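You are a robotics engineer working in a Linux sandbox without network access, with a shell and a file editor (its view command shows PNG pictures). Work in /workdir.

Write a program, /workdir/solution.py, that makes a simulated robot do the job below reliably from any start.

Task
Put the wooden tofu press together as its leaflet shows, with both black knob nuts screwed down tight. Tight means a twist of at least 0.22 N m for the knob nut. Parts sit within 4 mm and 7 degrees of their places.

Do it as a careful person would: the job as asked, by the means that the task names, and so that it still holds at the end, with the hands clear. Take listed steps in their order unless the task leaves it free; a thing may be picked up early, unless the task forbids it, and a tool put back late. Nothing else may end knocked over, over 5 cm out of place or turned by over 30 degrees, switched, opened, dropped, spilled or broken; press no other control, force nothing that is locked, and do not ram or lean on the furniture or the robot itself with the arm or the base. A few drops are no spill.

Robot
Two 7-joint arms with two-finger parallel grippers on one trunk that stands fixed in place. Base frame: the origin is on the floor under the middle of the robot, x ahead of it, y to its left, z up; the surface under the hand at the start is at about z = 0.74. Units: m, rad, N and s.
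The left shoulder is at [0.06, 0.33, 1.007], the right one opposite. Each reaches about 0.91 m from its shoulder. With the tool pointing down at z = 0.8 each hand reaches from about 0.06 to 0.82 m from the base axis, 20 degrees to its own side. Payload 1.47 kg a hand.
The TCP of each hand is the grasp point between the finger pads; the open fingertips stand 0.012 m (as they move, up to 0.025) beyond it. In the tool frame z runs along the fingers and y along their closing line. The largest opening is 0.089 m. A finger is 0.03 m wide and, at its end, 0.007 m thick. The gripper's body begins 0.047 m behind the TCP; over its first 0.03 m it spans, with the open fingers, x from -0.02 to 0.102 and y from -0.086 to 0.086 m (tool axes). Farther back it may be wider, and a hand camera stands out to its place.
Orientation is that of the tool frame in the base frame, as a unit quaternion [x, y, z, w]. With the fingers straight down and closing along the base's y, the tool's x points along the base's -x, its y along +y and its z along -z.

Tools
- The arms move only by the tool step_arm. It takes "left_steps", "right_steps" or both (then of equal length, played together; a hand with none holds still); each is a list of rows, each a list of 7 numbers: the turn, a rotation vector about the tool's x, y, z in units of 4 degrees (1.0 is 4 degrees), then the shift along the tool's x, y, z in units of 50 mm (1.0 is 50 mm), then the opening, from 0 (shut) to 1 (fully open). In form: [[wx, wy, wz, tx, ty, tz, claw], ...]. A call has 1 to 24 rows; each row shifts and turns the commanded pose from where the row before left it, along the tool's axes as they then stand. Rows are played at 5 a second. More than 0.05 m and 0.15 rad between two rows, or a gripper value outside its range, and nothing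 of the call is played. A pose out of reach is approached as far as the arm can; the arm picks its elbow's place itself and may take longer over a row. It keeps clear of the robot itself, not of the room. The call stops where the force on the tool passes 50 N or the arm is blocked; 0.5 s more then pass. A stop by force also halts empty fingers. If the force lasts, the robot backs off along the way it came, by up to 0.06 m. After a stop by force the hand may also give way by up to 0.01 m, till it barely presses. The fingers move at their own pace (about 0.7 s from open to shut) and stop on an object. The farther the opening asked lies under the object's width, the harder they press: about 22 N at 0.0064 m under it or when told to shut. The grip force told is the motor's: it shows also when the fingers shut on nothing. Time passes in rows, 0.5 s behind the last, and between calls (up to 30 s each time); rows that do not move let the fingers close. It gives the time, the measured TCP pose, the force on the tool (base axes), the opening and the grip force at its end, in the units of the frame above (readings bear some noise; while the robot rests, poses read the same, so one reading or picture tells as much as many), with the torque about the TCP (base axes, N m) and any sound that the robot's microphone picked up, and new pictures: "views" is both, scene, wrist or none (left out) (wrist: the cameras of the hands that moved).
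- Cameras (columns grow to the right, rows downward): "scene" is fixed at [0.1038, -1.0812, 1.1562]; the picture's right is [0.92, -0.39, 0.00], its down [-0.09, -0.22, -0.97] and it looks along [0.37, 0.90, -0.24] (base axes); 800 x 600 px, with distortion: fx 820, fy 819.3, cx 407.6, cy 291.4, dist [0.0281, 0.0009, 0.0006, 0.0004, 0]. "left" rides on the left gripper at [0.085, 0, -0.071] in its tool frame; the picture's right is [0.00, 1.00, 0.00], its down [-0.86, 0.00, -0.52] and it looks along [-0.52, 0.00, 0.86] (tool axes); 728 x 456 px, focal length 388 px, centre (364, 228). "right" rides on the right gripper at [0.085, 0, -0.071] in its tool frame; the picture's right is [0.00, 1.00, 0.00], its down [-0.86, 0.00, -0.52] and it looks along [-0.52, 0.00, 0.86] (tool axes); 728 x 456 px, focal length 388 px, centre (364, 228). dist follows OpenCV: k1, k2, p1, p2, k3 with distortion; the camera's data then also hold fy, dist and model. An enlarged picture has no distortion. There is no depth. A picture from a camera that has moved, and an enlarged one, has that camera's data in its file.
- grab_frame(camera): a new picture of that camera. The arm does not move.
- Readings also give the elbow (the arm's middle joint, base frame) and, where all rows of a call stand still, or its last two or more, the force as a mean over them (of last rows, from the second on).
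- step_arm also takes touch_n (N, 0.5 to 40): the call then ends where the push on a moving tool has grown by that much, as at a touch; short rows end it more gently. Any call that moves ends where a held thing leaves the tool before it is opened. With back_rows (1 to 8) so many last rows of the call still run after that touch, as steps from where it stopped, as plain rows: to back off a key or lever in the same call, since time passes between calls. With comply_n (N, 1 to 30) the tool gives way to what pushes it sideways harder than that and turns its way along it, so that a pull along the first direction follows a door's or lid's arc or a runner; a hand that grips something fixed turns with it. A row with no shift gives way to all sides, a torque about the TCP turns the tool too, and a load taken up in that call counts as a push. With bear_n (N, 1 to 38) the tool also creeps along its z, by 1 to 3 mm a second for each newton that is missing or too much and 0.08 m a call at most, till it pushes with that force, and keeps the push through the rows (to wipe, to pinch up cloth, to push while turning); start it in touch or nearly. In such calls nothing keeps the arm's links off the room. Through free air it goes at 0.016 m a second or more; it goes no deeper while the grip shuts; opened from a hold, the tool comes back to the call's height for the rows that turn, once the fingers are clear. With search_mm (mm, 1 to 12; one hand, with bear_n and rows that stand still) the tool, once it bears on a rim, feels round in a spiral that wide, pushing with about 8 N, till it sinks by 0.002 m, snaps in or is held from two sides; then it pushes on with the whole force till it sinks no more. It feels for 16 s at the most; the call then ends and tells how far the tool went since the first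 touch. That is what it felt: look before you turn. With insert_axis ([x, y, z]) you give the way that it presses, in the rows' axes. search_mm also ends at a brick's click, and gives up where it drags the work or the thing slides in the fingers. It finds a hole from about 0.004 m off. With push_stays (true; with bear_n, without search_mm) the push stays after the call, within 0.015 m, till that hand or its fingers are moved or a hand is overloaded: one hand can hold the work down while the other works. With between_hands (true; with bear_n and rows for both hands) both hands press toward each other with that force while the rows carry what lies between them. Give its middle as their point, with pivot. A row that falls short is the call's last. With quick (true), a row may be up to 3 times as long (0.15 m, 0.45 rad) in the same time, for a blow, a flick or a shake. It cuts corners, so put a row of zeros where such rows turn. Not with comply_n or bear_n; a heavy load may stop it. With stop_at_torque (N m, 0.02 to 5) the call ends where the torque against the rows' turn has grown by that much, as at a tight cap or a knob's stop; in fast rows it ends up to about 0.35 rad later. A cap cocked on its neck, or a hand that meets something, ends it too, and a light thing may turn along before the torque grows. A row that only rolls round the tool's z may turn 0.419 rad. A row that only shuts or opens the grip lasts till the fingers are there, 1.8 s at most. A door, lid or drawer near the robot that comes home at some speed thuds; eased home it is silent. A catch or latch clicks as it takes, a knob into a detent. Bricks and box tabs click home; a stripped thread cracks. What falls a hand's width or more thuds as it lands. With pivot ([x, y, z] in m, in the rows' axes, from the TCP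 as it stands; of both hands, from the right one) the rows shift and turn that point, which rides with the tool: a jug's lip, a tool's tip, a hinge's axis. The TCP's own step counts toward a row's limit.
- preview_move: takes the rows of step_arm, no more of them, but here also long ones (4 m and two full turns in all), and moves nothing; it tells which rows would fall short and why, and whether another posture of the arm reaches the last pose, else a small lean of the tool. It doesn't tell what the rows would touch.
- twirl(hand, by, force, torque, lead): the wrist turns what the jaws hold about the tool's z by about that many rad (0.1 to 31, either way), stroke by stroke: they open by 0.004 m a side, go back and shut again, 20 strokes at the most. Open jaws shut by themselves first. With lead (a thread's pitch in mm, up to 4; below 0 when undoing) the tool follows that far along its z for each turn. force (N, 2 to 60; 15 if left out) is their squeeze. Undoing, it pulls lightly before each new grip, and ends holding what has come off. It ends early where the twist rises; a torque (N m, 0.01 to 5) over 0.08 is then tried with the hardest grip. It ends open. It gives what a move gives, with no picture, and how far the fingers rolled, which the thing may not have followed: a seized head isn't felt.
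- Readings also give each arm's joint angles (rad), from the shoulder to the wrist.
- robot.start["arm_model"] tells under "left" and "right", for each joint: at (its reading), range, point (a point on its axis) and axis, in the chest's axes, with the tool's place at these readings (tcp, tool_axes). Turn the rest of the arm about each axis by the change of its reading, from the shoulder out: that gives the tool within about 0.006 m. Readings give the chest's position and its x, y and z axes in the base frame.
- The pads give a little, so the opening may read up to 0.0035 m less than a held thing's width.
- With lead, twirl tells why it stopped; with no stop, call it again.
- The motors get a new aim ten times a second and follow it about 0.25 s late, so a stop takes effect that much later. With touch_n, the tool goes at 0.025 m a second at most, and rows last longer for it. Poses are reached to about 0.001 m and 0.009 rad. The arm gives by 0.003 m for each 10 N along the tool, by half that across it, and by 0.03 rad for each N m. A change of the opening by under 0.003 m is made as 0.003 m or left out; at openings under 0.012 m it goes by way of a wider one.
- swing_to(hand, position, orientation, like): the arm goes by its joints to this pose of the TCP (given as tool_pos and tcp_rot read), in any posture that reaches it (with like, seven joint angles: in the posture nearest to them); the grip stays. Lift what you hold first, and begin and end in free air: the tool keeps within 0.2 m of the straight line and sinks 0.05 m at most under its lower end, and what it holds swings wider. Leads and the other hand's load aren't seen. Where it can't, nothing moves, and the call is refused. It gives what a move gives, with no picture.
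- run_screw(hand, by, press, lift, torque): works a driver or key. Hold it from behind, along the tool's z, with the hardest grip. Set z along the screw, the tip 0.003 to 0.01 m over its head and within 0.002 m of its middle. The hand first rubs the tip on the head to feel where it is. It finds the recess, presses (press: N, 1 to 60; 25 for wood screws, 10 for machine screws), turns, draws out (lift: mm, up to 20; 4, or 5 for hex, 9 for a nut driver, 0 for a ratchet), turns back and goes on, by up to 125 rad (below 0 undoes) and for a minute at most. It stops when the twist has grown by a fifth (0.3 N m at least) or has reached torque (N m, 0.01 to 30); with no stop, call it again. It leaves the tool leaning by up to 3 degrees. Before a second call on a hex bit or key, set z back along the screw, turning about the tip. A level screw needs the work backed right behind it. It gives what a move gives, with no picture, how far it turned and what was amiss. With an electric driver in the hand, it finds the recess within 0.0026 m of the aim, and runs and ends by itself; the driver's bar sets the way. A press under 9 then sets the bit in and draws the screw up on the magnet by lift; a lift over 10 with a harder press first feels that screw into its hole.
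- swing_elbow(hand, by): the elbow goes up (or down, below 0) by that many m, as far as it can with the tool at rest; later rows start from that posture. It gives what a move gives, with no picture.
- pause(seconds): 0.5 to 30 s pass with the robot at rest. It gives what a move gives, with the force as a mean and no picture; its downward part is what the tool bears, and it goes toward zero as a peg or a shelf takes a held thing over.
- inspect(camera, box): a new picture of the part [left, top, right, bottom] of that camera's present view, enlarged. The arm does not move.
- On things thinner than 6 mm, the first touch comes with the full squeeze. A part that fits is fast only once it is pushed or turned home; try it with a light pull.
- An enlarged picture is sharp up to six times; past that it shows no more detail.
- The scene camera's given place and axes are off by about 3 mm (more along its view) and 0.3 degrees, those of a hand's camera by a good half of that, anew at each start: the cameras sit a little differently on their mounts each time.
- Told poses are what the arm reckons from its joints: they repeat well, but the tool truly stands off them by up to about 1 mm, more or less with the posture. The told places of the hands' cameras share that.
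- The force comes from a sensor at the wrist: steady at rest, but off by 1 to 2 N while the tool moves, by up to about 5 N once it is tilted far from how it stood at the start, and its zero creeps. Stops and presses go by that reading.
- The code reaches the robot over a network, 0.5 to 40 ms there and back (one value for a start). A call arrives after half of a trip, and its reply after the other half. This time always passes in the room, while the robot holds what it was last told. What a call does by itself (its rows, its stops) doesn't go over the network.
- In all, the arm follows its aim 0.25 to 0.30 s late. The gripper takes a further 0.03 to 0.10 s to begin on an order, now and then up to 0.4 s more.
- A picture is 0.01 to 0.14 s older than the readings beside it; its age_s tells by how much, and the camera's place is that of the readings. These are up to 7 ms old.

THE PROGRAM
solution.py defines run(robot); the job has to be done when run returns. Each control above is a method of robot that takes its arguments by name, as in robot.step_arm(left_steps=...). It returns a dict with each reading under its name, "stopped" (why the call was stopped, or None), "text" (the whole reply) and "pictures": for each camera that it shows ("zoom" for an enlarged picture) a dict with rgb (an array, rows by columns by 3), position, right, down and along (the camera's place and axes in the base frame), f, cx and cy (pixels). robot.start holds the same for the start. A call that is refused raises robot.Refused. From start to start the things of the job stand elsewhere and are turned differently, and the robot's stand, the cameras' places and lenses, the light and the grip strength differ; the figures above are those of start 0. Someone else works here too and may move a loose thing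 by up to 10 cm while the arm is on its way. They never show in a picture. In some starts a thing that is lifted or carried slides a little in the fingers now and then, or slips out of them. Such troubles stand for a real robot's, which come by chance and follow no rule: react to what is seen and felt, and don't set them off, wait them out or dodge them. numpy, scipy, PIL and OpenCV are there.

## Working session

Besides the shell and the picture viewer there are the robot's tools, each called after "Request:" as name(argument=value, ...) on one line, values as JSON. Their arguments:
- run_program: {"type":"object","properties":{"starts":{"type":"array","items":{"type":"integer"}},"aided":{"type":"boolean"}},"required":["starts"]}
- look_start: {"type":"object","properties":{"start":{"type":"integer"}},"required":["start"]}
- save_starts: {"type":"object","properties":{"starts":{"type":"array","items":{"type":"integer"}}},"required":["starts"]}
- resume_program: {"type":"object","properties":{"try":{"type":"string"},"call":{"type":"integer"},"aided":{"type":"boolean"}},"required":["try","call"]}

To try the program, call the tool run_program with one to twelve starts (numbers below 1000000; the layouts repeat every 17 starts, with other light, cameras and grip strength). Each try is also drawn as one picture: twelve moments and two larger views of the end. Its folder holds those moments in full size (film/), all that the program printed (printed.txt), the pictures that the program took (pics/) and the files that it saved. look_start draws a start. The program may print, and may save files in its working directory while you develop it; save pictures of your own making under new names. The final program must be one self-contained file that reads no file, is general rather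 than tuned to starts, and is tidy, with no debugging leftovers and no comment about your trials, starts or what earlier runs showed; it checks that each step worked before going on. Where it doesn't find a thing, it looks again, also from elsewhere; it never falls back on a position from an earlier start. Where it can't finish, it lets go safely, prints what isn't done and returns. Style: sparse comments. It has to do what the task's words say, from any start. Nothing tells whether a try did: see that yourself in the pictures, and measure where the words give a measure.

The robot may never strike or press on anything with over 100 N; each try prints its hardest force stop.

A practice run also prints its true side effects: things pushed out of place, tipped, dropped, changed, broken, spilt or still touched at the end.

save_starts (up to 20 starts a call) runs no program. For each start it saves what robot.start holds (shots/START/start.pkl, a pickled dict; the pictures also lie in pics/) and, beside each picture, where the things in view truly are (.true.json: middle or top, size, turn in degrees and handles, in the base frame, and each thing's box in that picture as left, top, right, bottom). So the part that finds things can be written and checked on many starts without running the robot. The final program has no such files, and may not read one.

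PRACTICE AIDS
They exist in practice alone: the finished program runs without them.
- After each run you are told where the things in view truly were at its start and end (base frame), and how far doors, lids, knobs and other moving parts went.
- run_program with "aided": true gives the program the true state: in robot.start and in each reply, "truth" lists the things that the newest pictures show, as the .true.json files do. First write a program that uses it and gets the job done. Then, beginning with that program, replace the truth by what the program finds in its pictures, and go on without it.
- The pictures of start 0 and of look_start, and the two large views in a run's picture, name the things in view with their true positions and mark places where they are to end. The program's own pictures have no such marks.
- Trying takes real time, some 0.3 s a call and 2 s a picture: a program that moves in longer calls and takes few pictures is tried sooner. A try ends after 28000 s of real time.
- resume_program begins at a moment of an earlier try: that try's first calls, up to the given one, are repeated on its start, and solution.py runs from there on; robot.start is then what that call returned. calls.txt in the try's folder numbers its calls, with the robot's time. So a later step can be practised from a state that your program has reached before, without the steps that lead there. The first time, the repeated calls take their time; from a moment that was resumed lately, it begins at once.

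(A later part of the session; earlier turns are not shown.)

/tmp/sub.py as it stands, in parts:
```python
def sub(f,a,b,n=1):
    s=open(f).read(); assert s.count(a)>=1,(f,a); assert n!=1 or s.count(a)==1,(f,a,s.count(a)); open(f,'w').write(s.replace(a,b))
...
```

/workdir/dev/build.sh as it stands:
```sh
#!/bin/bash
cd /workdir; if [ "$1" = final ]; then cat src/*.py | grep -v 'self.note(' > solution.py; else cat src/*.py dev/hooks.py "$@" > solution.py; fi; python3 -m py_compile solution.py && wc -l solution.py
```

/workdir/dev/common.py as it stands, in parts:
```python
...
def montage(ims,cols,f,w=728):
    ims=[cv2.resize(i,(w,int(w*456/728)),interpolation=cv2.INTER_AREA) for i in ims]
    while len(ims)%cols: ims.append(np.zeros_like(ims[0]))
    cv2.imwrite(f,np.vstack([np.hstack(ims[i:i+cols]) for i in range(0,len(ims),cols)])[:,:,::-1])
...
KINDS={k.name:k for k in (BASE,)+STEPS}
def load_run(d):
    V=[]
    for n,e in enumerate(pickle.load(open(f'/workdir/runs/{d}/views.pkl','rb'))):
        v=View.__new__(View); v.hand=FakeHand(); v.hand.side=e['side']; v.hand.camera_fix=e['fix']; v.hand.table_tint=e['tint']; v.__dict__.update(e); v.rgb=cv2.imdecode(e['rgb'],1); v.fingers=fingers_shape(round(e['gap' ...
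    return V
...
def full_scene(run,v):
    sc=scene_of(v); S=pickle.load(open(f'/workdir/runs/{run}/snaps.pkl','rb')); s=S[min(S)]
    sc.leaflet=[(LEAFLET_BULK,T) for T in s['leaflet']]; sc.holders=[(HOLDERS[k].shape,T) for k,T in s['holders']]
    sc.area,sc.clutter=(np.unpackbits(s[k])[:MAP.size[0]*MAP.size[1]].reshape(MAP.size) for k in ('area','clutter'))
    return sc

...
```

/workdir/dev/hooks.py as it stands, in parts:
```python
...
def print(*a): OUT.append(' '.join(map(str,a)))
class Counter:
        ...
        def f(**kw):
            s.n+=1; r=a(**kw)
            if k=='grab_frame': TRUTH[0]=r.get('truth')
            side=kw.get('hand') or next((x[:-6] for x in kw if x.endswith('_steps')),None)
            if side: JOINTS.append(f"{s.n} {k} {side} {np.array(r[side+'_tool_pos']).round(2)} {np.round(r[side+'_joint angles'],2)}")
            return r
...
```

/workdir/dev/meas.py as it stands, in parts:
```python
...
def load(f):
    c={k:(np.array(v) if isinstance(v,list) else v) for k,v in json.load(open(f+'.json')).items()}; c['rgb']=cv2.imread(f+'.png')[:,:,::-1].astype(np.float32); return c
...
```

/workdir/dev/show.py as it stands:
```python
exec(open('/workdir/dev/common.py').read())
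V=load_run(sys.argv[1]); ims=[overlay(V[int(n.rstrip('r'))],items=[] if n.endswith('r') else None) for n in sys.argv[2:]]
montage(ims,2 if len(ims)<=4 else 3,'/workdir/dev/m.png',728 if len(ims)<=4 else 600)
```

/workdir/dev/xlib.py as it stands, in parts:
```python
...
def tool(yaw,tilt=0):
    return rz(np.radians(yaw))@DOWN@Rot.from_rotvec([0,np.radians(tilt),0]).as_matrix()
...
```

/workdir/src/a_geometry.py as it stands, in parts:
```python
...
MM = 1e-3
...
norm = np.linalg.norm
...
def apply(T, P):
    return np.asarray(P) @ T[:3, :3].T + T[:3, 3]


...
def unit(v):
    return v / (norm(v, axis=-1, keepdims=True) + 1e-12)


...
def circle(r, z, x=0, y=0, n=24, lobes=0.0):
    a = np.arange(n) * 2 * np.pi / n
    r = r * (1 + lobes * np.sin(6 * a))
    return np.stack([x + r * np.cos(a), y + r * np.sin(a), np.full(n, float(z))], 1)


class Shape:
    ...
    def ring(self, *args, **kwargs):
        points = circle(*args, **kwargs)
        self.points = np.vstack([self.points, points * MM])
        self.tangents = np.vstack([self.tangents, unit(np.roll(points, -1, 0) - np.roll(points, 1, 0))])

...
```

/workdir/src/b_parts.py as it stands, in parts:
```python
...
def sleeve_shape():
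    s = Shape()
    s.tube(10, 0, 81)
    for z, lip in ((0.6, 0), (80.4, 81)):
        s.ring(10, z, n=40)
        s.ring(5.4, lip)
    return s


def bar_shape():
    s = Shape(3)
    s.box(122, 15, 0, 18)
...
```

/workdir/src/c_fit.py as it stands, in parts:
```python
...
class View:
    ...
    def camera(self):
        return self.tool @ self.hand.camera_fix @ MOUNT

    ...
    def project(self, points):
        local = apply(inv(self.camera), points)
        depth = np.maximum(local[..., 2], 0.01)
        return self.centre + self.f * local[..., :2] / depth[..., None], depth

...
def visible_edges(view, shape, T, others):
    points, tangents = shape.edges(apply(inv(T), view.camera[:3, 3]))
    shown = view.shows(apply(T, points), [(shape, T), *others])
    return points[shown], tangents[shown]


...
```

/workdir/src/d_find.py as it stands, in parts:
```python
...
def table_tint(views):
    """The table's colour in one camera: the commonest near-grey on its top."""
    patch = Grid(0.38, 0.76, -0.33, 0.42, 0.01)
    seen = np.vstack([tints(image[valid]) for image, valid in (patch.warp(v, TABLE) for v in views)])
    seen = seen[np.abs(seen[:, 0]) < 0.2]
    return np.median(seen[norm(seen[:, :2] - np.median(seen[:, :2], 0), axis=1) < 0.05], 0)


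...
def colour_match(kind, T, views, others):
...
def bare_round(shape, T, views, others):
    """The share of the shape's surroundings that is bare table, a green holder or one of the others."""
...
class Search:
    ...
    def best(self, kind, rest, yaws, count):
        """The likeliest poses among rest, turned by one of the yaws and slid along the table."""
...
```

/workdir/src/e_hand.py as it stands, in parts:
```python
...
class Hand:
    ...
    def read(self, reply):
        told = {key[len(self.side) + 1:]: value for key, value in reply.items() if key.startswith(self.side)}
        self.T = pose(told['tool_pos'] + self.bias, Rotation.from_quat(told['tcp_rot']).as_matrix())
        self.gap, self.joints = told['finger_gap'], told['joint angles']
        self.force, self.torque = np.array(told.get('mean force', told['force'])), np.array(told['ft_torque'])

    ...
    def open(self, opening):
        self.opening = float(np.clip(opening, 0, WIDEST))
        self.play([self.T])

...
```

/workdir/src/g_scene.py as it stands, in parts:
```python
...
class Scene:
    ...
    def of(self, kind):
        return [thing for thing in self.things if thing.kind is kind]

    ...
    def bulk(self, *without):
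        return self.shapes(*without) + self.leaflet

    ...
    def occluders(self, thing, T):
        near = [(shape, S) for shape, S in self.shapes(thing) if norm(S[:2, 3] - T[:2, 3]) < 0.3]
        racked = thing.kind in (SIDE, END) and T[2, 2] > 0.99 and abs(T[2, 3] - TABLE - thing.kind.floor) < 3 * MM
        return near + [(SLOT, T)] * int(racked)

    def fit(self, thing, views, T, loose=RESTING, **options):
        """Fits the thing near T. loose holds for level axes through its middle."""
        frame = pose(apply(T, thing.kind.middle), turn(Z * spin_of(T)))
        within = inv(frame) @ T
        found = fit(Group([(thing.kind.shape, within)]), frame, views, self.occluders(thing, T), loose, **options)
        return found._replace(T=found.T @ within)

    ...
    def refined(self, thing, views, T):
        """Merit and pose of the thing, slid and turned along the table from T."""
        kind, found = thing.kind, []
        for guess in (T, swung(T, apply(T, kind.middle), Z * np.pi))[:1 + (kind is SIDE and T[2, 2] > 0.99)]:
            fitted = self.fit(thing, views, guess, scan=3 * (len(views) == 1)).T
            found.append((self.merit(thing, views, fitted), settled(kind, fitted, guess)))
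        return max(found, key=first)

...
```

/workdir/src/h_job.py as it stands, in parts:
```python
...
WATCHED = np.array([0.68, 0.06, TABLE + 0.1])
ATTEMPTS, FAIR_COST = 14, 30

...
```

```bash
cd /workdir && cat > /tmp/sl.py <<'EOF'
exec(open('/workdir/dev/common.py').read())
import os
def parts(sc,thing,views,T):
    kind, others, rated = thing.kind, sc.occluders(thing, T), []
    for view in views:
        way = view.camera[:3, 3] - apply(T, kind.middle)
        seen = len(visible_edges(view, kind.shape, T, others)[0])
        rated.append((seen * (seen > 30) * unit(way)[2] ** 4 / norm(way) ** 3, view))
    rated = [pair for pair in sorted(rated, key=first, reverse=True)[:3] if pair[0] > 0]
    if not rated: return None
    w, vs = zip(*rated)
    fits = [sc.fit(thing, [view], T, [1.5 * MM] * 3 + [0.006] * 3, reaches=(3, 1.5, 0.7)) for view in vs]
    return np.average([f.score for f in fits], weights=w), colour_match(kind, T, vs, others), bare_round(kind.shape, T, vs, sc.bulk(thing))
name=sys.argv[1]
for run in sys.argv[2:]:
    V=load_run(run); k=min(v.n for v in V if len(v.things)==13)
    H={s:[v for v in V if v.side==s][-1].hand for s in ('left','right')}
    for v in V[:k]: v.hand=H[v.side]
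    sc=full_scene(run,V[k]); out=run+' '+str(H['left'].table_tint.round(2))
    log=open(f'/workdir/runs/{run}/log.txt').read().splitlines()
    takes=[int(l.split()[1][1:]) for l in log if l.startswith('   refined v') and name in l]
    for t in sc.of(KINDS[name]):
        out+=' | '+str(np.round(parts(sc,t,V[:4],t.T),2))
    for n in [n for n in takes if n>=k][:3]:
        s2=full_scene(run,V[n]); c=V[n].tool[:3,3]
        ts=[t for t in s2.of(KINDS[name]) if t.seat is None]
        if ts:
            t=min(ts,key=lambda t:norm(t.middle-c)); T=s2.refined(t,[V[n]],t.T)[1]; p=parts(s2,t,[V[n]],T)
            out+=f' v{n}'+str(p and np.round(p,2))
    print(out,flush=True)
EOF
ls runs/*/views.pkl | wc -l; nproc; ls -d runs/04[3478]* | xargs -n1 basename | xargs -P 6 -n 1 python3 /tmp/sl.py sleeve
```

```text
60
2
044_start7 [-0.01  0.01  5.14] | [0.8  0.52 1.  ] | [0.83 0.45 1.  ]
044_start16 [-0.01  0.02  5.24] | [0.82 0.47 1.  ] | [0.79 0.47 1.  ] v44[0.87 0.62 1.  ] v48[0.75 0.56 1.  ]
043_start15 [0.04 0.01 5.27] | [0.88 0.38 1.  ] | [0.76 0.36 1.  ] v42[0.86 0.46 1.  ] v46[0.89 0.59 1.  ]
043_start22 [0.09 0.03 5.22] | [0.87 0.42 1.  ] | [0.74 0.4  1.  ] v49[0.86 0.36 0.97] v53[0.85 0.49 1.  ]
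043_start16 [-0.01  0.02  5.24] | [0.83 0.42 1.  ] | [0.78 0.45 1.  ] v50[0.87 0.43 1.  ] v73[0.89 0.64 1.  ] v77[0.71 0.55 1.  ]
043_start19 [0.04 0.03 5.05] | [0.8  0.44 1.  ] | [0.74 0.35 1.  ] v68[0.93 0.5  1.  ] v72[0.79 0.57 1.  ] v83[0.74 0.5  1.  ]
047_start24 [-0.    0.03  5.27] | [0.82 0.44 1.  ] | [0.83 0.49 1.  ] v47[0.96 0.73 1.  ] v51[0.75 0.5  1.  ] v60[0.74 0.46 1.  ]
047_start28 [0.11 0.02 5.12] | [0.88 0.38 1.  ] | [0.79 0.45 1.  ] v44[0.9  0.43 1.  ] v48[0.86 0.45 1.  ]
047_start27 [0.09 0.02 5.02] | [0.86 0.46 1.  ] | [0.81 0.52 1.  ] v49[0.91 0.61 1.  ] v55[0.84 0.47 1.  ]
047_start23 [0.   0.04 5.04] | [0.82 0.5  1.  ] | [0.81 0.48 1.  ] v54[0.78 0.45 1.  ] v58[0.76 0.51 1.  ]
047_start31 [0.06 0.03 5.16] | [0.79 0.41 1.  ] | [0.72 0.3  1.  ] v42[0.9  0.47 1.  ] v46[0.8  0.46 1.  ]
047_start30 [0.   0.04 4.98] | [0.85 0.56 1.  ] | [0.86 0.55 1.  ] v53[0.87 0.47 0.99] v57[0.81 0.64 1.  ]
048_start20 [-0.11  0.03  5.07] | [0.91 0.57 1.  ] | [0.92 0.56 1.  ] v50[0.92 0.54 1.  ] v54[0.92 0.44 1.  ]
048_start21 [0.03 0.04 5.06] | [0.74 0.46 1.  ] | [0.73 0.52 1.  ] v27[0.88 0.43 1.  ] v54[0.9  0.64 1.  ] v58[0.81 0.53 1.  ]
048_start26 [0.03 0.03 4.87] | [0.92 0.49 1.  ] | [0.83 0.5  1.  ] v64[0.9  0.51 0.97] v68[0.87 0.58 1.  ]
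048_start29 [-0.03  0.03  5.15] | [0.82 0.49 1.  ] | [0.75 0.47 1.  ] v43[0.9  0.69 1.  ] v47[0.83 0.51 1.  ]
048_start47 [0.08 0.03 5.26] | [0.8  0.27 1.  ] | [0.84 0.13 1.  ] v71[0.83 0.02 1.  ] v75[0.83 0.39 1.  ]
048_start40 [-0.06  0.01  5.2 ] | [0.83 0.47 1.  ] | [0.75 0.47 1.  ] v38[0.83 0.45 1.  ] v63[0.7  0.58 1.  ] v77[0.7  0.55 1.  ]
```

```bash
cd /workdir && cat /tmp/sub.py; grep -n -i 'sleeve' runs/048_start40/log.txt | cut -c1-220; python3 - <<'EOF'
exec(open('/tmp/sub.py').read())
sub(B,"""        s.ring(5.4, lip)
    return s


def bar""","""        s.ring(5.4, lip)
        s.skin = np.vstack([s.skin, circle(7.7, lip, n=12) * MM])
    return s


def bar""")
EOF
ls -d runs/048* runs/047_start31 runs/043_start19| xargs -n1 basename | xargs -P 2 -n 1 python3 /tmp/sl.py sleeve
```

```text
def sub(f,a,b,n=1):
    s=open(f).read(); assert s.count(a)>=1,(f,a); assert n!=1 or s.count(a)==1,(f,a,s.count(a)); open(f,'w').write(s.replace(a,b))
J='src/h_job.py'; H='src/e_hand.py'; P='src/f_plan.py'; S='src/g_scene.py'; B='src/b_parts.py'; W='src/g_wrench.py'; D='src/d_find.py'; F='src/c_fit.py'; A='src/a_geometry.py'; K='dev/hooks.py'
29:   refined v38 sleeve 0.81 [-1.23  0.2   0.  ]
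30:   doubt sleeve 0.8 h 0.83 h 0.8
66:PLAN sleeve [ 737.1  -194.93  790.5 ] 0 right cost 4.2 tilt 30 lean 0 tip [ 6.  0. 32.]
67:   refined v63 sleeve 0.57 [-1.35 -0.29  0.  ]
68:Trouble: the sleeve is not where it was seen b 0.73 0.77 805 h 0.81 h 0.68
69:   spots sleeve (0.33, 736.0, -193.0, 786.0) (0.54, 735.0, -194.0, 790.0) (0.18, 446.0, 187.0, 750.0) (0.4, 737.0, -195.0, 760.0)
70:   located v70 sleeve 0.56 (array([ 735., -194.,  790.]), array([ 0., -0.,  1.]))
71:   located v72 sleeve 0.56 (array([ 735., -195.,  790.]), array([0., 0., 1.]))
72:   located v75 sleeve 0.37 (array([422., 160., 779.]), array([ 0.59, -0.  ,  0.81])) b 0.84 0.92 366
74:PLAN sleeve [ 724.96 -131.81  790.5 ] 0 right cost 4.2 tilt 30 lean 0 tip [ 6.  0. 32.]
75:   refined v77 sleeve 0.56 [-0.98  0.18  0.  ]
76:Trouble: the sleeve is not where it was seen b 0.71 0.8 606 h 0.87 h 0.72
77:   spots sleeve (0.33, 748.0, -178.0, 775.0) (0.28, 733.0, -109.0, 781.0) (0.27, 735.0, -198.0, 831.0) (0.75, 724.0, -132.0, 790.0) (0.8, 735.0, -195.0, 790.0) (0.21, 444.0, 174.0, 750.0) (0.4, 737.0, -195.0, 760.0) (
78:   located v84 sleeve 0.57 (array([ 735., -195.,  790.]), array([ 0., -0.,  1.]))
79:   located v86 sleeve 0.57 (array([ 724., -132.,  790.]), array([0., 0., 1.]))
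80:   located v89 sleeve 0.64 (array([ 735., -195.,  790.]), array([ 0., -0.,  1.]))
81:   located v91 sleeve 0.64 (array([ 735., -195.,  790.]), array([ 0., -0.,  1.]))
82:   located v94 sleeve 0.40 (array([446., 186., 750.]), array([ 1., -0.,  0.])) b 0.84 0.91 366
84:Trouble: one sleeve is missing b 0.69 0.75 867 h 0.82 h 0.78
85:   spots sleeve (0.3, 737.0, -197.0, 816.0) (0.21, 726.0, -132.0, 819.0) (0.66, 735.0, -194.0, 790.0) (0.4, 737.0, -195.0, 760.0) (0.4, 725.0, -132.0, 760.0)
86:   located v102 sleeve 0.83 (array([ 724., -132.,  790.]), array([0., 0., 1.]))
87:   located v104 sleeve 0.83 (array([ 724., -132.,  790.]), array([ 0., -0.,  1.]))
88:   spots sleeve (0.29, 738.0, -197.0, 814.0) (0.65, 735.0, -194.0, 790.0) (0.4, 737.0, -195.0, 760.0) (0.4, 725.0, -132.0, 760.0)
89:   located v107 sleeve 0.80 (array([ 736., -195.,  790.]), array([0., 0., 1.]))
90:   located v109 sleeve 0.79 (array([ 735., -195.,  790.]), array([ 0., -0.,  1.]))
91:   located v112 sleeve 0.81 (array([ 736., -195.,  790.]), array([ 0., -0.,  1.]))
92:   located v114 sleeve 0.79 (array([ 735., -195.,  790.]), array([ 0., -0.,  1.])) b 0.83 0.93 367
94:PLAN sleeve [ 723.82 -131.73  789.5 ] 1 left cost 3.6 tilt 30 lean 0 tip [ 6.  0. 24.]
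95:   refined v116 sleeve 0.57 [ 1.78 -0.35  0.  ] gap 0.0196 F27.9
100:PLAN sleeve [ 735.4  -194.63  789.5 ] 0 right cost 4.2 tilt 30 lean 0 tip [ 6.  0. 32.]
101:   refined v120 sleeve 0.57 [0.26 0.09 0.  ] gap 0.0193 F28.0
047_start31 [0.06 0.03 5.16] | [0.79 0.58 1.  ] | [0.72 0.56 1.  ] v42[0.9  0.56 1.  ] v46[0.8  0.55 1.  ]
043_start19 [0.04 0.03 5.05] | [0.8  0.48 1.  ] | [0.74 0.59 1.  ] v68[0.93 0.91 1.  ] v72[0.79 0.92 1.  ] v83[0.74 0.92 1.  ]
048_start20 [-0.11  0.03  5.07] | [0.91 0.71 1.  ] | [0.92 0.69 1.  ] v50[0.92 0.86 1.  ] v54[0.92 0.79 1.  ]
048_start21 [0.03 0.04 5.06] | [0.74 0.72 1.  ] | [0.73 0.74 1.  ] v27[0.88 0.72 1.  ] v54[0.9 0.8 1. ] v58[0.81 0.85 1.  ]
048_start26 [0.03 0.03 4.87] | [0.92 0.84 1.  ] | [0.83 0.81 1.  ] v64[0.9  0.93 0.97] v68[0.87 0.79 1.  ]
048_start29 [-0.03  0.03  5.15] | [0.82 0.83 1.  ] | [0.75 0.84 1.  ] v43[0.9  0.88 1.  ] v47[0.83 0.89 1.  ]
048_start40 [-0.06  0.01  5.2 ] | [0.83 0.79 1.  ] | [0.75 0.71 1.  ] v38[0.83 0.81 1.  ] v63[0.7  0.92 1.  ] v77[0.7  0.89 1.  ]
048_start47 [0.08 0.03 5.26] | [0.8  0.39 1.  ] | [0.84 0.34 1.  ] v71[0.83 0.65 1.  ] v75[0.83 0.71 1.  ]
```

```bash
cd /workdir && sed -n 1,64p runs/048_start40/log.txt | cut -c1-200; echo; sed -n 1,32p runs/048_start47/log.txt | cut -c1-200
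```

```text
 h 0.74 h 0.88
@80
PLAN drain board [496.88 373.12 749.  ] 0 left cost 2.9 tilt 5 lean 0 tip [14.  0. 11.]
   refined v12 drain board 0.97 [-0.58 -1.07  0.35] gap 0.0511 F28.0 b 0.93 0.89 237 side 0.90 [ 1.6 -0.1 -1. ]
   v13 0.89 0.89 0.89 0.89 [-0.7 -0.4 -0.4  0.8] b 0.93 0.87 238 m 13
   v14 0.89 0.90 0.89 0.90 [-0.7 -0.4 -0.4  0.8] b 0.93 0.91 156 m 2.4 b 0.96 0.92 159 m 1.8 b 0.95 0.91 156 m 0.43 mouth 0.6 down -1.3 b 0.92 0.85 329
   IN drai0 v17 0.92 n356 [ 0.2  0.  -1.3] [-0.2  0.2 -0.1]
@118
PLAN side board [739.62 355.65 779.  ] 1 left cost 0.8 tilt 10 lean 0 tip [14.  0. 38.]
   refined v18 side board 0.94 [ 0.69 -0.4   0.21] gap 0.0121 F27.9 b 0.93 0.92 271 side 0.83 [ 3.  -3.  -2.2]
   v19 0.87 0.88 0.71 0.88 [-1.2  0.7  0.3  0. ] b 0.93 0.94 270 m 14
   v20 0.87 0.87 0.76 0.87 [-1.2  0.6  0.3  0. ] b 0.91 0.91 256 m 1.3 mouth 7.9!
   landed 6.8 [-0.2, 1.6, 0.3] [80.0, 37.3, -0.3] 2.9 down 1.1 b 0.94 0.94 315
   IN side1 v21 0.98 n132 [0.4 0.3 1. ] [ 0.3  0.2 -0.1]
@154
PLAN side board [691.78 355.49 779.  ] 0 left cost 1.2 tilt 10 lean 0 tip [32.  0. 38.]
   refined v22 side board 0.99 [ 0.59 -0.51  0.23] gap 0.0121 F28.1
Trouble: the side board slipped out of the fingers b 0.83 0.78 820 h 0.67 h 0.86
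   spots side board (0.64, 693.0, 354.0, 788.0) (0.52, 688.0, 323.0, 839.0) (0.52, 688.0, 392.0, 837.0) (0.83, 694.0, 354.0, 779.0) (0.44, 695.0, 329.0, 779.0) (0.4, 692.0, 356.0, 760.0)
   located v29 side board 0.99 (array([693., 354., 780.]), array([-0., -0., -1.])) b 0.85 0.78 481
@223
PLAN side board [692.68 353.76 780.  ] aside left cost 5.0 tilt 45 lean 0 tip [22.  0. 24.]
   refined v31 side board 0.98 [-13.17   0.15  -0.  ] gap 0.0121 F27.8
   v32 0.91 0.91 0.92 0.92 [ 1.1 -0.2  1.1 -1.1] s 0.42
@245
PLAN side board [520. 360. 825.] aside left cost 4.8 tilt 45 lean 0 tip [14.  0. 30.]
   refined v33 side board 0.7 [ 0.   -3.63  0.  ]
Trouble: the side board is not where it was seen b 0.76 0.72 1290
   refined v38 sleeve 0.81 [-1.23  0.2   0.  ]
   doubt sleeve 0.8 h 0.83 h 0.8
   spots side board (0.61, 525.0, 359.0, 823.0) (0.4, 692.0, 356.0, 760.0) (0.4, 520.0, 360.0, 760.0)
   located v41 side board 0.90 (array([521., 359., 825.]), array([ 1., -0., -0.])) b 0.85 0.81 554
@314
PLAN side board [520.59 359.27 825.  ] 0 left cost 5.2 tilt 55 lean 0 tip [-22.   0.  38.]
   refined v43 side board 0.65 [-0.    0.54  0.  ] gap 0.0121 F27.8 b 0.93 0.91 192 side 0.87 [ 2.   0.2 -0.7]
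   v44 0.89 0.90 0.59 0.90 [ 0.  -1.   0.6  0. ] b 0.93 0.9 192 m 13
   v45 0.91 0.90 0.63 0.91 [-0.  -1.   0.6  0.1] b 0.93 0.9 156 m 0.67 mouth 6.0 down 1.0 b 0.96 0.91 250
   IN side0 v46 0.98 n222 [-0.1 -0.9  1. ] [-1.5  0.3 -0.3]
@346
PLAN end board [644.36 305.33 774.  ] 0 left cost 4.1 tilt 25 lean 0 tip [ 0.  0. 39.]
   refined v47 end board 0.95 [-0.45 -0.05  1.02] gap 0.0101 F28.0 b 0.94 0.86 403 side 0.88 [ 1.2  0.  -0.7]
   v48 0.84 0.84 0.84 0.84 [ 0.9 -0.2 -1.6  0.1] b 0.94 0.86 404 m 13
   v49 0.84 0.83 0.84 0.84 [ 0.9 -0.2 -1.6  0.1] b 0.94 0.8 412 m 0.42 mouth 48.7 down 14.4 b 0.94 0.8 423
   IN end 0 v50 0.95 n164 [-1.1 -1.   0.9] [-0.5 -0.2  0.3]
@374
PLAN end board [644.45 405.59 774.  ] 1 left cost 4.1 tilt 25 lean 0 tip [ 0.  0. 13.]
   refined v51 end board 0.91 [ 1.33 -0.8  -0.99] gap 0.0101 F28.0 b 0.95 0.83 383 side 0.88 [ 0.9  1.1 -0.7]
   v52 0.84 0.85 0.71 0.85 [-0.  -0.1 -0.2 -0. ] b 0.94 0.84 384 m 13
   v53 0.83 0.84 0.83 0.84 [-0.1 -0.1 -0.2  0.1] b 0.94 0.89 404 m 0.61 mouth 48.2 down 15.1 b 0.94 0.87 398
   IN end 1 v54 0.93 n165 [0.3 0.  3.2] [-0.4  0.5  0.1]
@404
PLAN lid [565.41  55.72 765.  ] 0 left cost 1.3 tilt 5 lean 0 tip [ 0.  0. 16.]
   refined v55 lid 0.86 [-0.68 -0.29  0.19] gap 0.0481 F28.1 b 0.93 0.89 356 side 0.85 [ 0.9  0.2 -0.4]
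   v56 0.79 0.79 0.50 0.79 [-0.1  0.1  0.9 -0.2] b 0.93 0.9 356 m 13
   v57 0.80 0.80 0.54 0.80 [-0.1  0.1  1.  -0.2] b 0.92 0.89 352 m 0.29 mouth 34.2 down 1.3 b 0.92 0.87 324
   IN lid0 v58 0.81 n159 [-0.3 -0.9  0.1] [ 1.1  0.4 -0.2]
@433
PLAN pressing block [ 865.68 -147.37  753.  ] 0 right cost 7.1 tilt 30 lean 0 tip [ 0.  0. 13.]
   elbow right 1.087 796.1
   refined v59 pressing block 0.85 [-1.3  -0.19  0.  ]
   elbow right 1.0579 801.8 gap 0.0376 F28.0 b 0.84 0.89 352 side 0.82 [-1.7 -2.   1.9]
   v60 0.83 0.82 0.82 0.83 [-0.2 -0.1 -1.   0.1] b 0.84 0.89 352 m 13
   v61 0.82 0.83 0.83 0.83 [-0.2 -0.1 -1.1  0.1] b 0.89 0.9 313 m 0.62 mouth 9.4 down -0.5 b 0.85 0.84 333
   IN pres0 v62 0.82 n104 [-0.5 -1.7 -1. ] [-0.3 -0.2  0. ]


   refined v12 sleeve 0.53 [-0.18  0.04  0.  ]
   refined v13 sleeve 0.58 [ 0.5  -0.23  0.  ]
   refined v14 sleeve 0.07 [-3.9 -1.5  0. ]
   refined v15 sleeve 0.12 [1.35 1.34 0.  ]
   refined v20 sleeve 0.52 [-0.05 -0.85  0.  ] h 0.77 h 0.83
@190
PLAN drain board [472.86 347.23 749.  ] 0 left cost 2.9 tilt 0 lean 0 tip [22.  0. 11.]
   refined v25 drain board 0.88 [ 0.92 -0.02  0.59] gap 0.0512 F27.3 b 0.85 0.81 217 side 0.82 [-6.8 -0.3  0.1]
   v26 0.74 0.74 0.74 0.82 [-8.1  1.2  3.1 52. ]
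Trouble: the drain board sits askew in the fingers
   v27 0.86 0.86 0.86 0.86 [ 0.3 -0.4 -0.1  0. ] s -9.3 b 0.82 0.82 1992
   refined v32 drain board 0.36 [ 0.   -0.67  0.  ]
   doubt drain board 0.4
   refined v33 sleeve 0.86 [-0.65 -0.48  0.  ]
   doubt sleeve 0.9 h 0.73 h 0.81
   spots drain board (0.63, 474.0, 293.0, 793.0) (0.62, 467.0, 301.0, 855.0) (0.9, 467.0, 302.0, 749.0) (0.7, 468.0, 286.0, 749.0) (0.69, 467.0, 319.0, 749.0) (0.4, 466.0, 310.0, 760.0)
   located v36 drain board 0.97 (array([467., 302., 749.]), array([-0., -0.,  1.]))
   spots sleeve (0.3, 628.0, -170.0, 808.0) (0.42, 627.0, -170.0, 790.0)
   located v39 sleeve 0.75 (array([ 628., -170.,  790.]), array([ 0., -0., -1.]))
   located v41 sleeve 0.76 (array([ 628., -170.,  790.]), array([ 0.,  0., -1.])) b 0.92 0.88 670
@345
PLAN drain board [467.05 302.19 749.  ] 0 left cost 2.9 tilt 0 lean 0 tip [22.  0. 11.]
   refined v43 drain board 0.97 [ 0.59  0.1  -0.02] gap 0.0508 F28.7 b 0.91 0.87 214 side 0.87 [-1.8 -0.2  0.8]
   v44 0.90 0.90 0.90 0.90 [-0.1 -0.  -1.   0.2] b 0.92 0.87 214 m 15
   v45 0.89 0.89 0.89 0.89 [-0.1 -0.  -1.   0.2] b 0.95 0.94 188 m 0.8 mouth 1.5 down -0.8 b 0.92 0.85 303
   IN drai0 v46 0.90 n356 [ 0.3 -0.4 -1.3] [-0.2 -0.2 -0.1]
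@383
PLAN side board [696.89 296.58 779.  ] 0 left cost 0.7 tilt 10 lean 0 tip [14.  0. 38.]
   refined v47 side board 0.96 [1.45 0.27 0.4 ] gap 0.0121 F27.6 b 0.91 0.92 264 side 0.85 [-1.  -1.  -0.7]
   v48 0.89 0.88 0.89 0.89 [-0.2 -0.2 -0.2 -0.2] b 0.91 0.9 264 m 13
   v49 0.88 0.89 0.89 0.89 [-0.2 -0.2 -0.2 -0.1] b 0.9 0.9 224 m 1 mouth 6.3 down 3.1 b 0.92 0.92 273
```

```bash
cd /workdir && python3 dev/show.py 048_start40 33 43 41 32
```

```text
(no output)
```

View /workdir/dev/m.png

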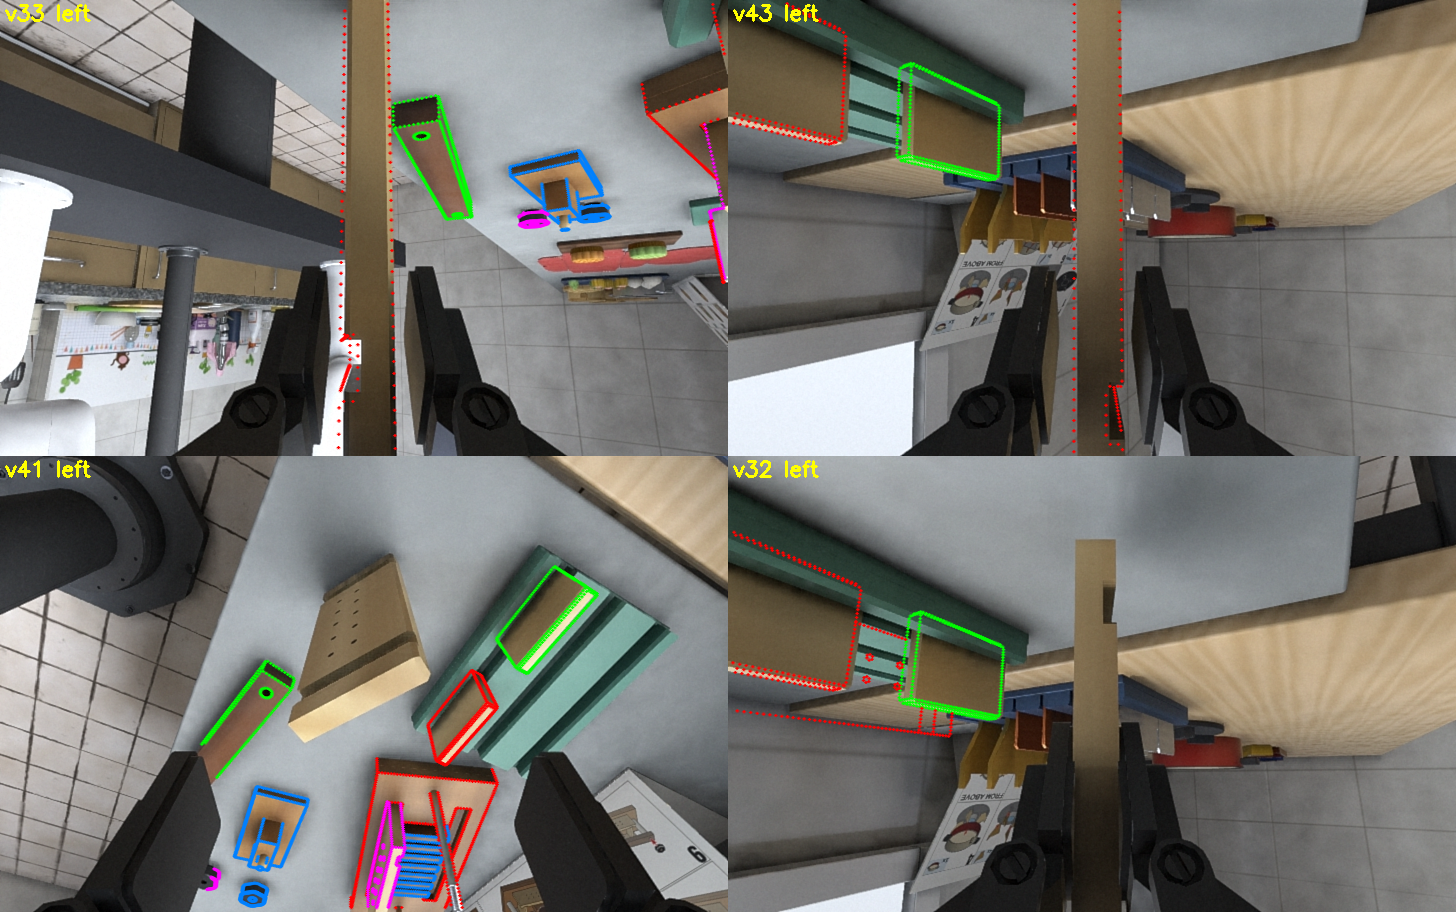

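```bash
cd /workdir && ls runs/048_start40 runs/048_start40/pics | head -30; cat > /tmp/t.py <<'EOF'
exec(open('/workdir/dev/common.py').read())
ims=[]
for run in ['048_start40','048_start47','048_start20','048_start21','048_start26','048_start29']:
    f=glob.glob(f'runs/{run}/pics/*scene*.json')+glob.glob(f'runs/{run}/film/*.json')
    if not f: print(run,'nojson'); continue
    c=json.load(open(f[0])); p=np.array(c['position']); V=load_run(run); best=[]
    for v in V:
        u,d=v.project(p)
        if d>0.1 and 40<u[0]<690 and 30<u[1]<300: best.append((d,v.n,u))
    print(run,p,len(best))
    if best:
        d,n,u=min(best,key=first); im=V[n].rgb.copy(); cv2.circle(im,tuple(int(x) for x in u),25,(255,0,0),1); ims.append(im)
montage(ims,2,'dev/m.png')
EOF
python3 /tmp/t.py
```

```text
runs/048_start40:
calls.txt
film
film.png
held.pkl
joints.txt
log.txt
pics
printed.txt
snaps.pkl
solution.py
views.pkl

runs/048_start40/pics:
000_left.json
000_left.png
000_right.json
000_right.png
000_scene.json
000_scene.png
010_left.json
010_left.png
015_left.json
015_left.png
029_right.json
029_right.png
035_right.json
035_right.png
045_right.json
045_right.png
048_start40 [ 0.22 -0.63  1.22] 0
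048_start47 [-0.17 -1.39  1.29] 0
048_start20 [0.18 0.91 1.05] 0
048_start21 [-0.15  1.05  1.18] 0
048_start26 [ 0.16 -0.67  1.15] 0
048_start29 [ 0.44 -0.81  1.19] 0Traceback (most recent call last):
  File "/tmp/t.py", line 13, in <module>
    montage(ims,2,'dev/m.png')
    ~~~~~~~^^^^^^^^^^^^^^^^^^^
  File "<string>", line 14, in montage
    return _nx.concatenate(arrs, 0, dtype=dtype, casting=casting)
           ~~~~~~~~~~~~~~~^^^^^^^^^^^^^^^^^^^^^^^^^^^^^^^^^^^^^^^
ValueError: need at least one array to concatenate
```

```bash
cd /workdir && sed -i 's/^ATTEMPTS, FAIR_COST = 14, 30/ATTEMPTS, FAIR_COST = 20, 30/' src/h_job.py && dev/build.sh && cat dev/brief.sh dev/log.sh; cat src/f_plan.py
```

```text
2243 solution.py
#!/bin/bash
/workdir/dev/log.sh $1 | grep -v '^ v[0-9]\|elbow\|^ nut v' | sed 's/ b 0\.[0-9]* 0\.[0-9]* [0-9]*//g; s/array(//g' | cut -c1-130
#!/bin/bash
sed -E 's/  */ /g; s/\[ /[/g; s/ \]/]/g; s/array\(//g; s/ b (0\.[89][0-9]*|1) 0\.[789][0-9]* [0-9]+//g' /workdir/runs/$1/log.txt | cut -c1-170

# ---------------------------------------------------------------- planning grips and ways

MAP = Grid(0.1, 1.1, -0.75, 0.8)
MARGINS = ((2, 2), (4, 3), (8, 4), (14, 5))  # mm sideways and downward
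MARGIN_COSTS = np.array([np.inf, 5, 1.6, 0.5, 0])
CLUTTER_HEIGHT, HOVER, PLAY = 34 * MM, 10 * MM, 6 * MM
SIXTH = np.pi / 3
Grip = namedtuple('Grip', 'T width gap cost')
Plan = namedtuple('Plan', 'cost hand grip start lean way goal')


class Heights:
    """How high things stand on each place of the table, grown by each of the margins."""

    def __init__(self, shapes, clutter):
        self.top = np.full(MAP.size, TABLE, np.float32)
        for corners in sorted((apply(T, c) for shape, T in shapes for c in shape.corners), key=lambda c: c[:, 2].max()):
            MAP.fill(self.top, corners, corners[:, 2].max())
        self.grown = np.stack([cv2.dilate(self.top, cv2.getStructuringElement(cv2.MORPH_ELLIPSE, (wide + 1,) * 2))
                               + high * MM for wide, high in MARGINS], -1)
        self.clutter = TABLE + CLUTTER_HEIGHT * clutter

    def cost(self, points):
        """How tight the room is round the points; infinite where they would hit something."""
        cells = MAP.cells(points)
        clear = (points[..., 2, None] > self.grown[cells]).all(-2).sum(-1)
        return MARGIN_COSTS[clear] + 4 * (points[..., 2] < self.clutter[cells]).any(-1)

    def air_under(self, points):
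        """How far the points are from resting on something."""
        cells = MAP.cells(points)
        under = np.maximum(self.grown[(*cells, 1)] - MARGINS[1][1] * MM, self.clutter[cells])
        return max((points[:, 2] - under).min(), TABLE - points[:, 2].min())

    def lack(self, points, margin):
        """How far the points would have to rise to be clear."""
        cells = MAP.cells(points)
        return (np.maximum(self.grown[(*cells, margin)], self.clutter[cells] * (margin == -1)) - points[:, 2]).max()


@lru_cache(None)
def grips(kind):
    """Ways to take a part: the tool's pose in the part's axes, and how poor a hold that is."""
    pad = np.array(list(itertools.product(np.arange(-14, 15, 2), [0], np.arange(-33, 0, 2)))) * MM
    ends = kind.middle + kind.half * np.array(list(itertools.product((-1, 1), repeat=3)))
    found = []
    for pinch, sign, entry, way in itertools.product(kind.pinches, (-1, 1), (X, Y, Z), (-1, 1)):
        if entry @ pinch or (sign < 0 and kind.folds > 1 and not pinch[2]):
            continue
        width, side = round(2 * kind.half @ pinch, 4), np.abs(np.cross(pinch, entry))
        face = kind.half * (1 - pinch) + pinch
        if kind.folds > 2:
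            face[:2] = np.where(pinch[:2], 1, (2.5 if kind.round else 4.5) * MM)
        deepest, room = 2 * kind.half @ entry, face @ side
        depths = [d * MM for d in (7, 10, 13, 18, 24, 32) if d * MM < deepest + 2 * MM]
        shifts = [s * MM for s in (0, 6, -6, 14, -14, 22, -22, 32, -32, 46, -46, 60, -60) if abs(s) * MM < room + 4 * MM]
        sinks = [(tilt, depth, depth) for tilt in np.arange(-55, 56, 5) * DEG for depth in depths]
        if deepest < 20 * MM:  # only a corner of the pads finds room on a thin part
            sinks += [(tilt, deepest - spare - 15 * MM * abs(np.sin(tilt)), deepest - spare)
                      for tilt in np.arange(-55, 56, 5) * DEG for spare in (2.3 * MM, 4.3 * MM) if abs(tilt) > 0.1]
        for (tilt, depth, bite), shift in itertools.product(sinks, shifts):
            ahead = way * entry * np.cos(tilt) + side * np.sin(tilt)
            R = np.stack([np.cross(sign * pinch, ahead), sign * pinch, ahead], 1)
            tip = way * entry * (depth - deepest / 2) + side * shift
            touched = (np.abs(tip + pad @ R.T) <= face).all(1)
            if touched.sum() < 8:
                continue
            patch = pad[touched]
            centre = patch.mean(0)
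            T = pose(kind.middle + tip - finger_tip(width) * ahead, R)
            unseen = max(((ends - T[:3, 3]) @ R[:, 0]).max() - 0.078, 0)
            cost = (np.square(6 * MM / norm(patch - centre, axis=1).mean()) + np.square(centre[0] / (7 * MM))
                    + np.square((tip + R @ centre) @ side / (55 * MM)) + np.square(9 * MM / bite)
                    + min(unseen / (3 * MM), 6))
            found.append(Grip(T, width, min(width + 2 * PLAY, WIDEST), cost))
    return found


def leaned(T, lean):
    """The tool's pose leaned sideways about its fingertips."""
    return swung(T, apply(T, 0.02 * Z), unit(np.cross(T[:3, 1], Z)) * lean)


def way_up(T):
    """The steepest direction along the pads."""
    return unit(Z - T[..., 2, 1, None] * T[..., :3, 1])


def way_in(kind, grip, T, heights):
    """A direction from which the open hand gets to pose T without meeting the part, or None."""
    shape, skin = hand_shape(grip.width, grip.gap), apply(inv(grip.T), kind.shape.skin)
    for way in (way_up(T), -T[:3, 2]):
        backs = np.outer(np.arange(0, 2 * LIFT, 5 * MM), way)
        if not any(shape.holds(skin - back @ T[:3, :3], 1.5 * MM) for back in backs):
            if heights.cost(apply(T, shape.skin) + backs[::2, None]).max() < np.inf:
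                return way
    return None


def best_plan(kind, T, goals, rise, heights, hands, avoided, bound=np.inf):
    """The best grip that takes a part from pose T to one of the goals, coming down on that from so high."""
    if not goals:
        return None
    choices = grips(kind)
    G, own = np.array([g.T for g in choices]), np.array([g.cost for g in choices])
    starts = np.array([T @ twin for twin in kind.twins])
    goals, best = np.array(goals), Plan(bound, *[None] * 6)

    def strains(hand, poses, up):
        high = poses.copy()
        high[..., :3, 3] += up
        cost = np.maximum(hand.strain(poses), hand.strain(high)) + np.square(poses[..., 2, 1] / 0.4)
        for other, failed in avoided:
            near = norm(poses[..., :3, 3] - failed[:3, 3], axis=-1) < 0.04
            cost += 3 * ((other is hand) & near & ((poses[..., :3, :3] * failed[:3, :3]).sum((-1, -2)) > 2.85))
        return cost

    def cheapest(costs, poses, skin, most):
        found, left = (most, None), np.flatnonzero(costs < most)
        for least, k in sorted(zip(costs[left] + heights.cost(spread(poses[left], skin[::23])), left)):
            if least >= found[0]:
                break
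            found = min(found, (costs[k] + heights.cost(apply(poses[k], skin)), k), key=first)
        return found

    usable = np.flatnonzero(((starts[:, 2, :3] @ G[:, :3, 2].T).min(0) < -np.cos(STEEPEST))
                            & ((goals[:, 2, :3] @ G[:, :3, 2].T).min(0) < -np.cos(STEEPEST)))
    if not len(usable):
        return None
    taking, leaving = starts @ G[usable, None], goals @ G[usable, None]
    for hand in hands:
        leave = strains(hand, leaving, rise * Z)
        for lean, extra in ((0, 0), (4, 3), (-4, 3), (7, 5), (-7, 5)):
            tilt = Rotation.from_rotvec(unit(np.cross(taking[..., :3, 1], Z)).reshape(-1, 3) * lean * DEG)
            tilt = tilt.as_matrix().reshape(taking.shape[:2] + (3, 3))
            poses = taking.copy()
            poses[..., :3, :3] = tilt @ taking[..., :3, :3]
            poses[..., :3, 3] += 0.02 * (taking[..., :3, 2] - poses[..., :3, 2])
            take = strains(hand, poses, LIFT * way_up(poses)) + extra
            least = own[usable] + take.min(1) + leave.min(1)
            for i in np.argsort(least):
                if least[i] >= best.cost:
                    break
                grip = choices[usable[i]]
                shape = hand_shape(grip.width, grip.gap)
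                there, a = cheapest(take[i], poses[i], shape.skin, best.cost - grip.cost - leave[i].min())
                if a is None:
                    continue
                here, b = cheapest(leave[i], leaving[i], shape.skin, best.cost - grip.cost - there)
                way = None if b is None else way_in(kind, grip, poses[i, a], heights)
                if way is not None:
                    best = Plan(grip.cost + there + here, hand, grip, starts[a], lean * DEG, way, goals[b])
    return best if best.hand else None


def best_strokes(T, heights, hands):
    """Hand and grip for turning the nut at T, and the angles about its rod between which that hand can go."""
    angles, best = np.arange(24) * 15, (np.inf, None)
    for grip in grips(NUT):
        tip = apply(grip.T, finger_tip(grip.width) * Z)
        if grip.T[1, 1] < 0.9 or grip.T[2, 2] > -np.cos(41 * DEG) or abs(tip[0]) > MM or grip.cost > best[0]:
            continue
        poses = np.array([T @ about(Z, angle) @ grip.T for angle in angles])
        room = [heights.cost(apply(P, hand_shape(grip.width, grip.gap).skin)) for P in poses]
        for hand, sixths in itertools.product(hands, (1, 2, 3, 4)):
            costs = hand.strain(poses) + room
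            worst = np.max([np.roll(costs, -k) for k in range(4 * sixths + 1)], 0) + grip.cost + 4 / sixths
            if worst.min() < best[0]:
                low = yaw_of(T) + angles[worst.argmin()] * DEG
                best = (worst.min(), (hand, grip, low, low + sixths * SIXTH))
    if best[1] is None:
        raise Trouble('neither hand can turn the knob nut')
    return best[1]


def best_way(hand, goal, opening, heights):
    """Up, across and down to goal, as low as leaves room for the hand and its load."""
    skin = hand.skin(opening)
    low, best = max(hand.T[2, 3], goal[2, 3]), (np.inf, None)
    for inward in (0, 0.07, 0.15):
        height = low
        while height + inward / 2 < min(best[0], 1.25):
            across = hand.crossing(goal, height, inward)
            lack = max(heights.lack(apply(T, skin), -1) for T in across) + 12 * MM
            if lack > MM:
                height += max(min(lack, 0.04), 5 * MM)
                continue
            up, down = ([hand.within_reach(shifted(T, z * Z)) for z in np.arange(0.01, height - T[2, 3], 0.01)]
                        for T in (hand.T, goal))
            if all(heights.lack(apply(T, skin), 0) < 0 for T in down[2:]):
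                close = any(heights.lack(apply(T, skin), 0) > 0 for T in up[2:])
                way = [up + across[:1], across[1:], down[::-1] + [goal]]
                best = min(best, (height + inward / 2 + 0.1 * close, way), key=first)
            break
    if best[1] is None:
        raise Trouble(f'no free way for the {hand.side} hand')
    return best[1]
```

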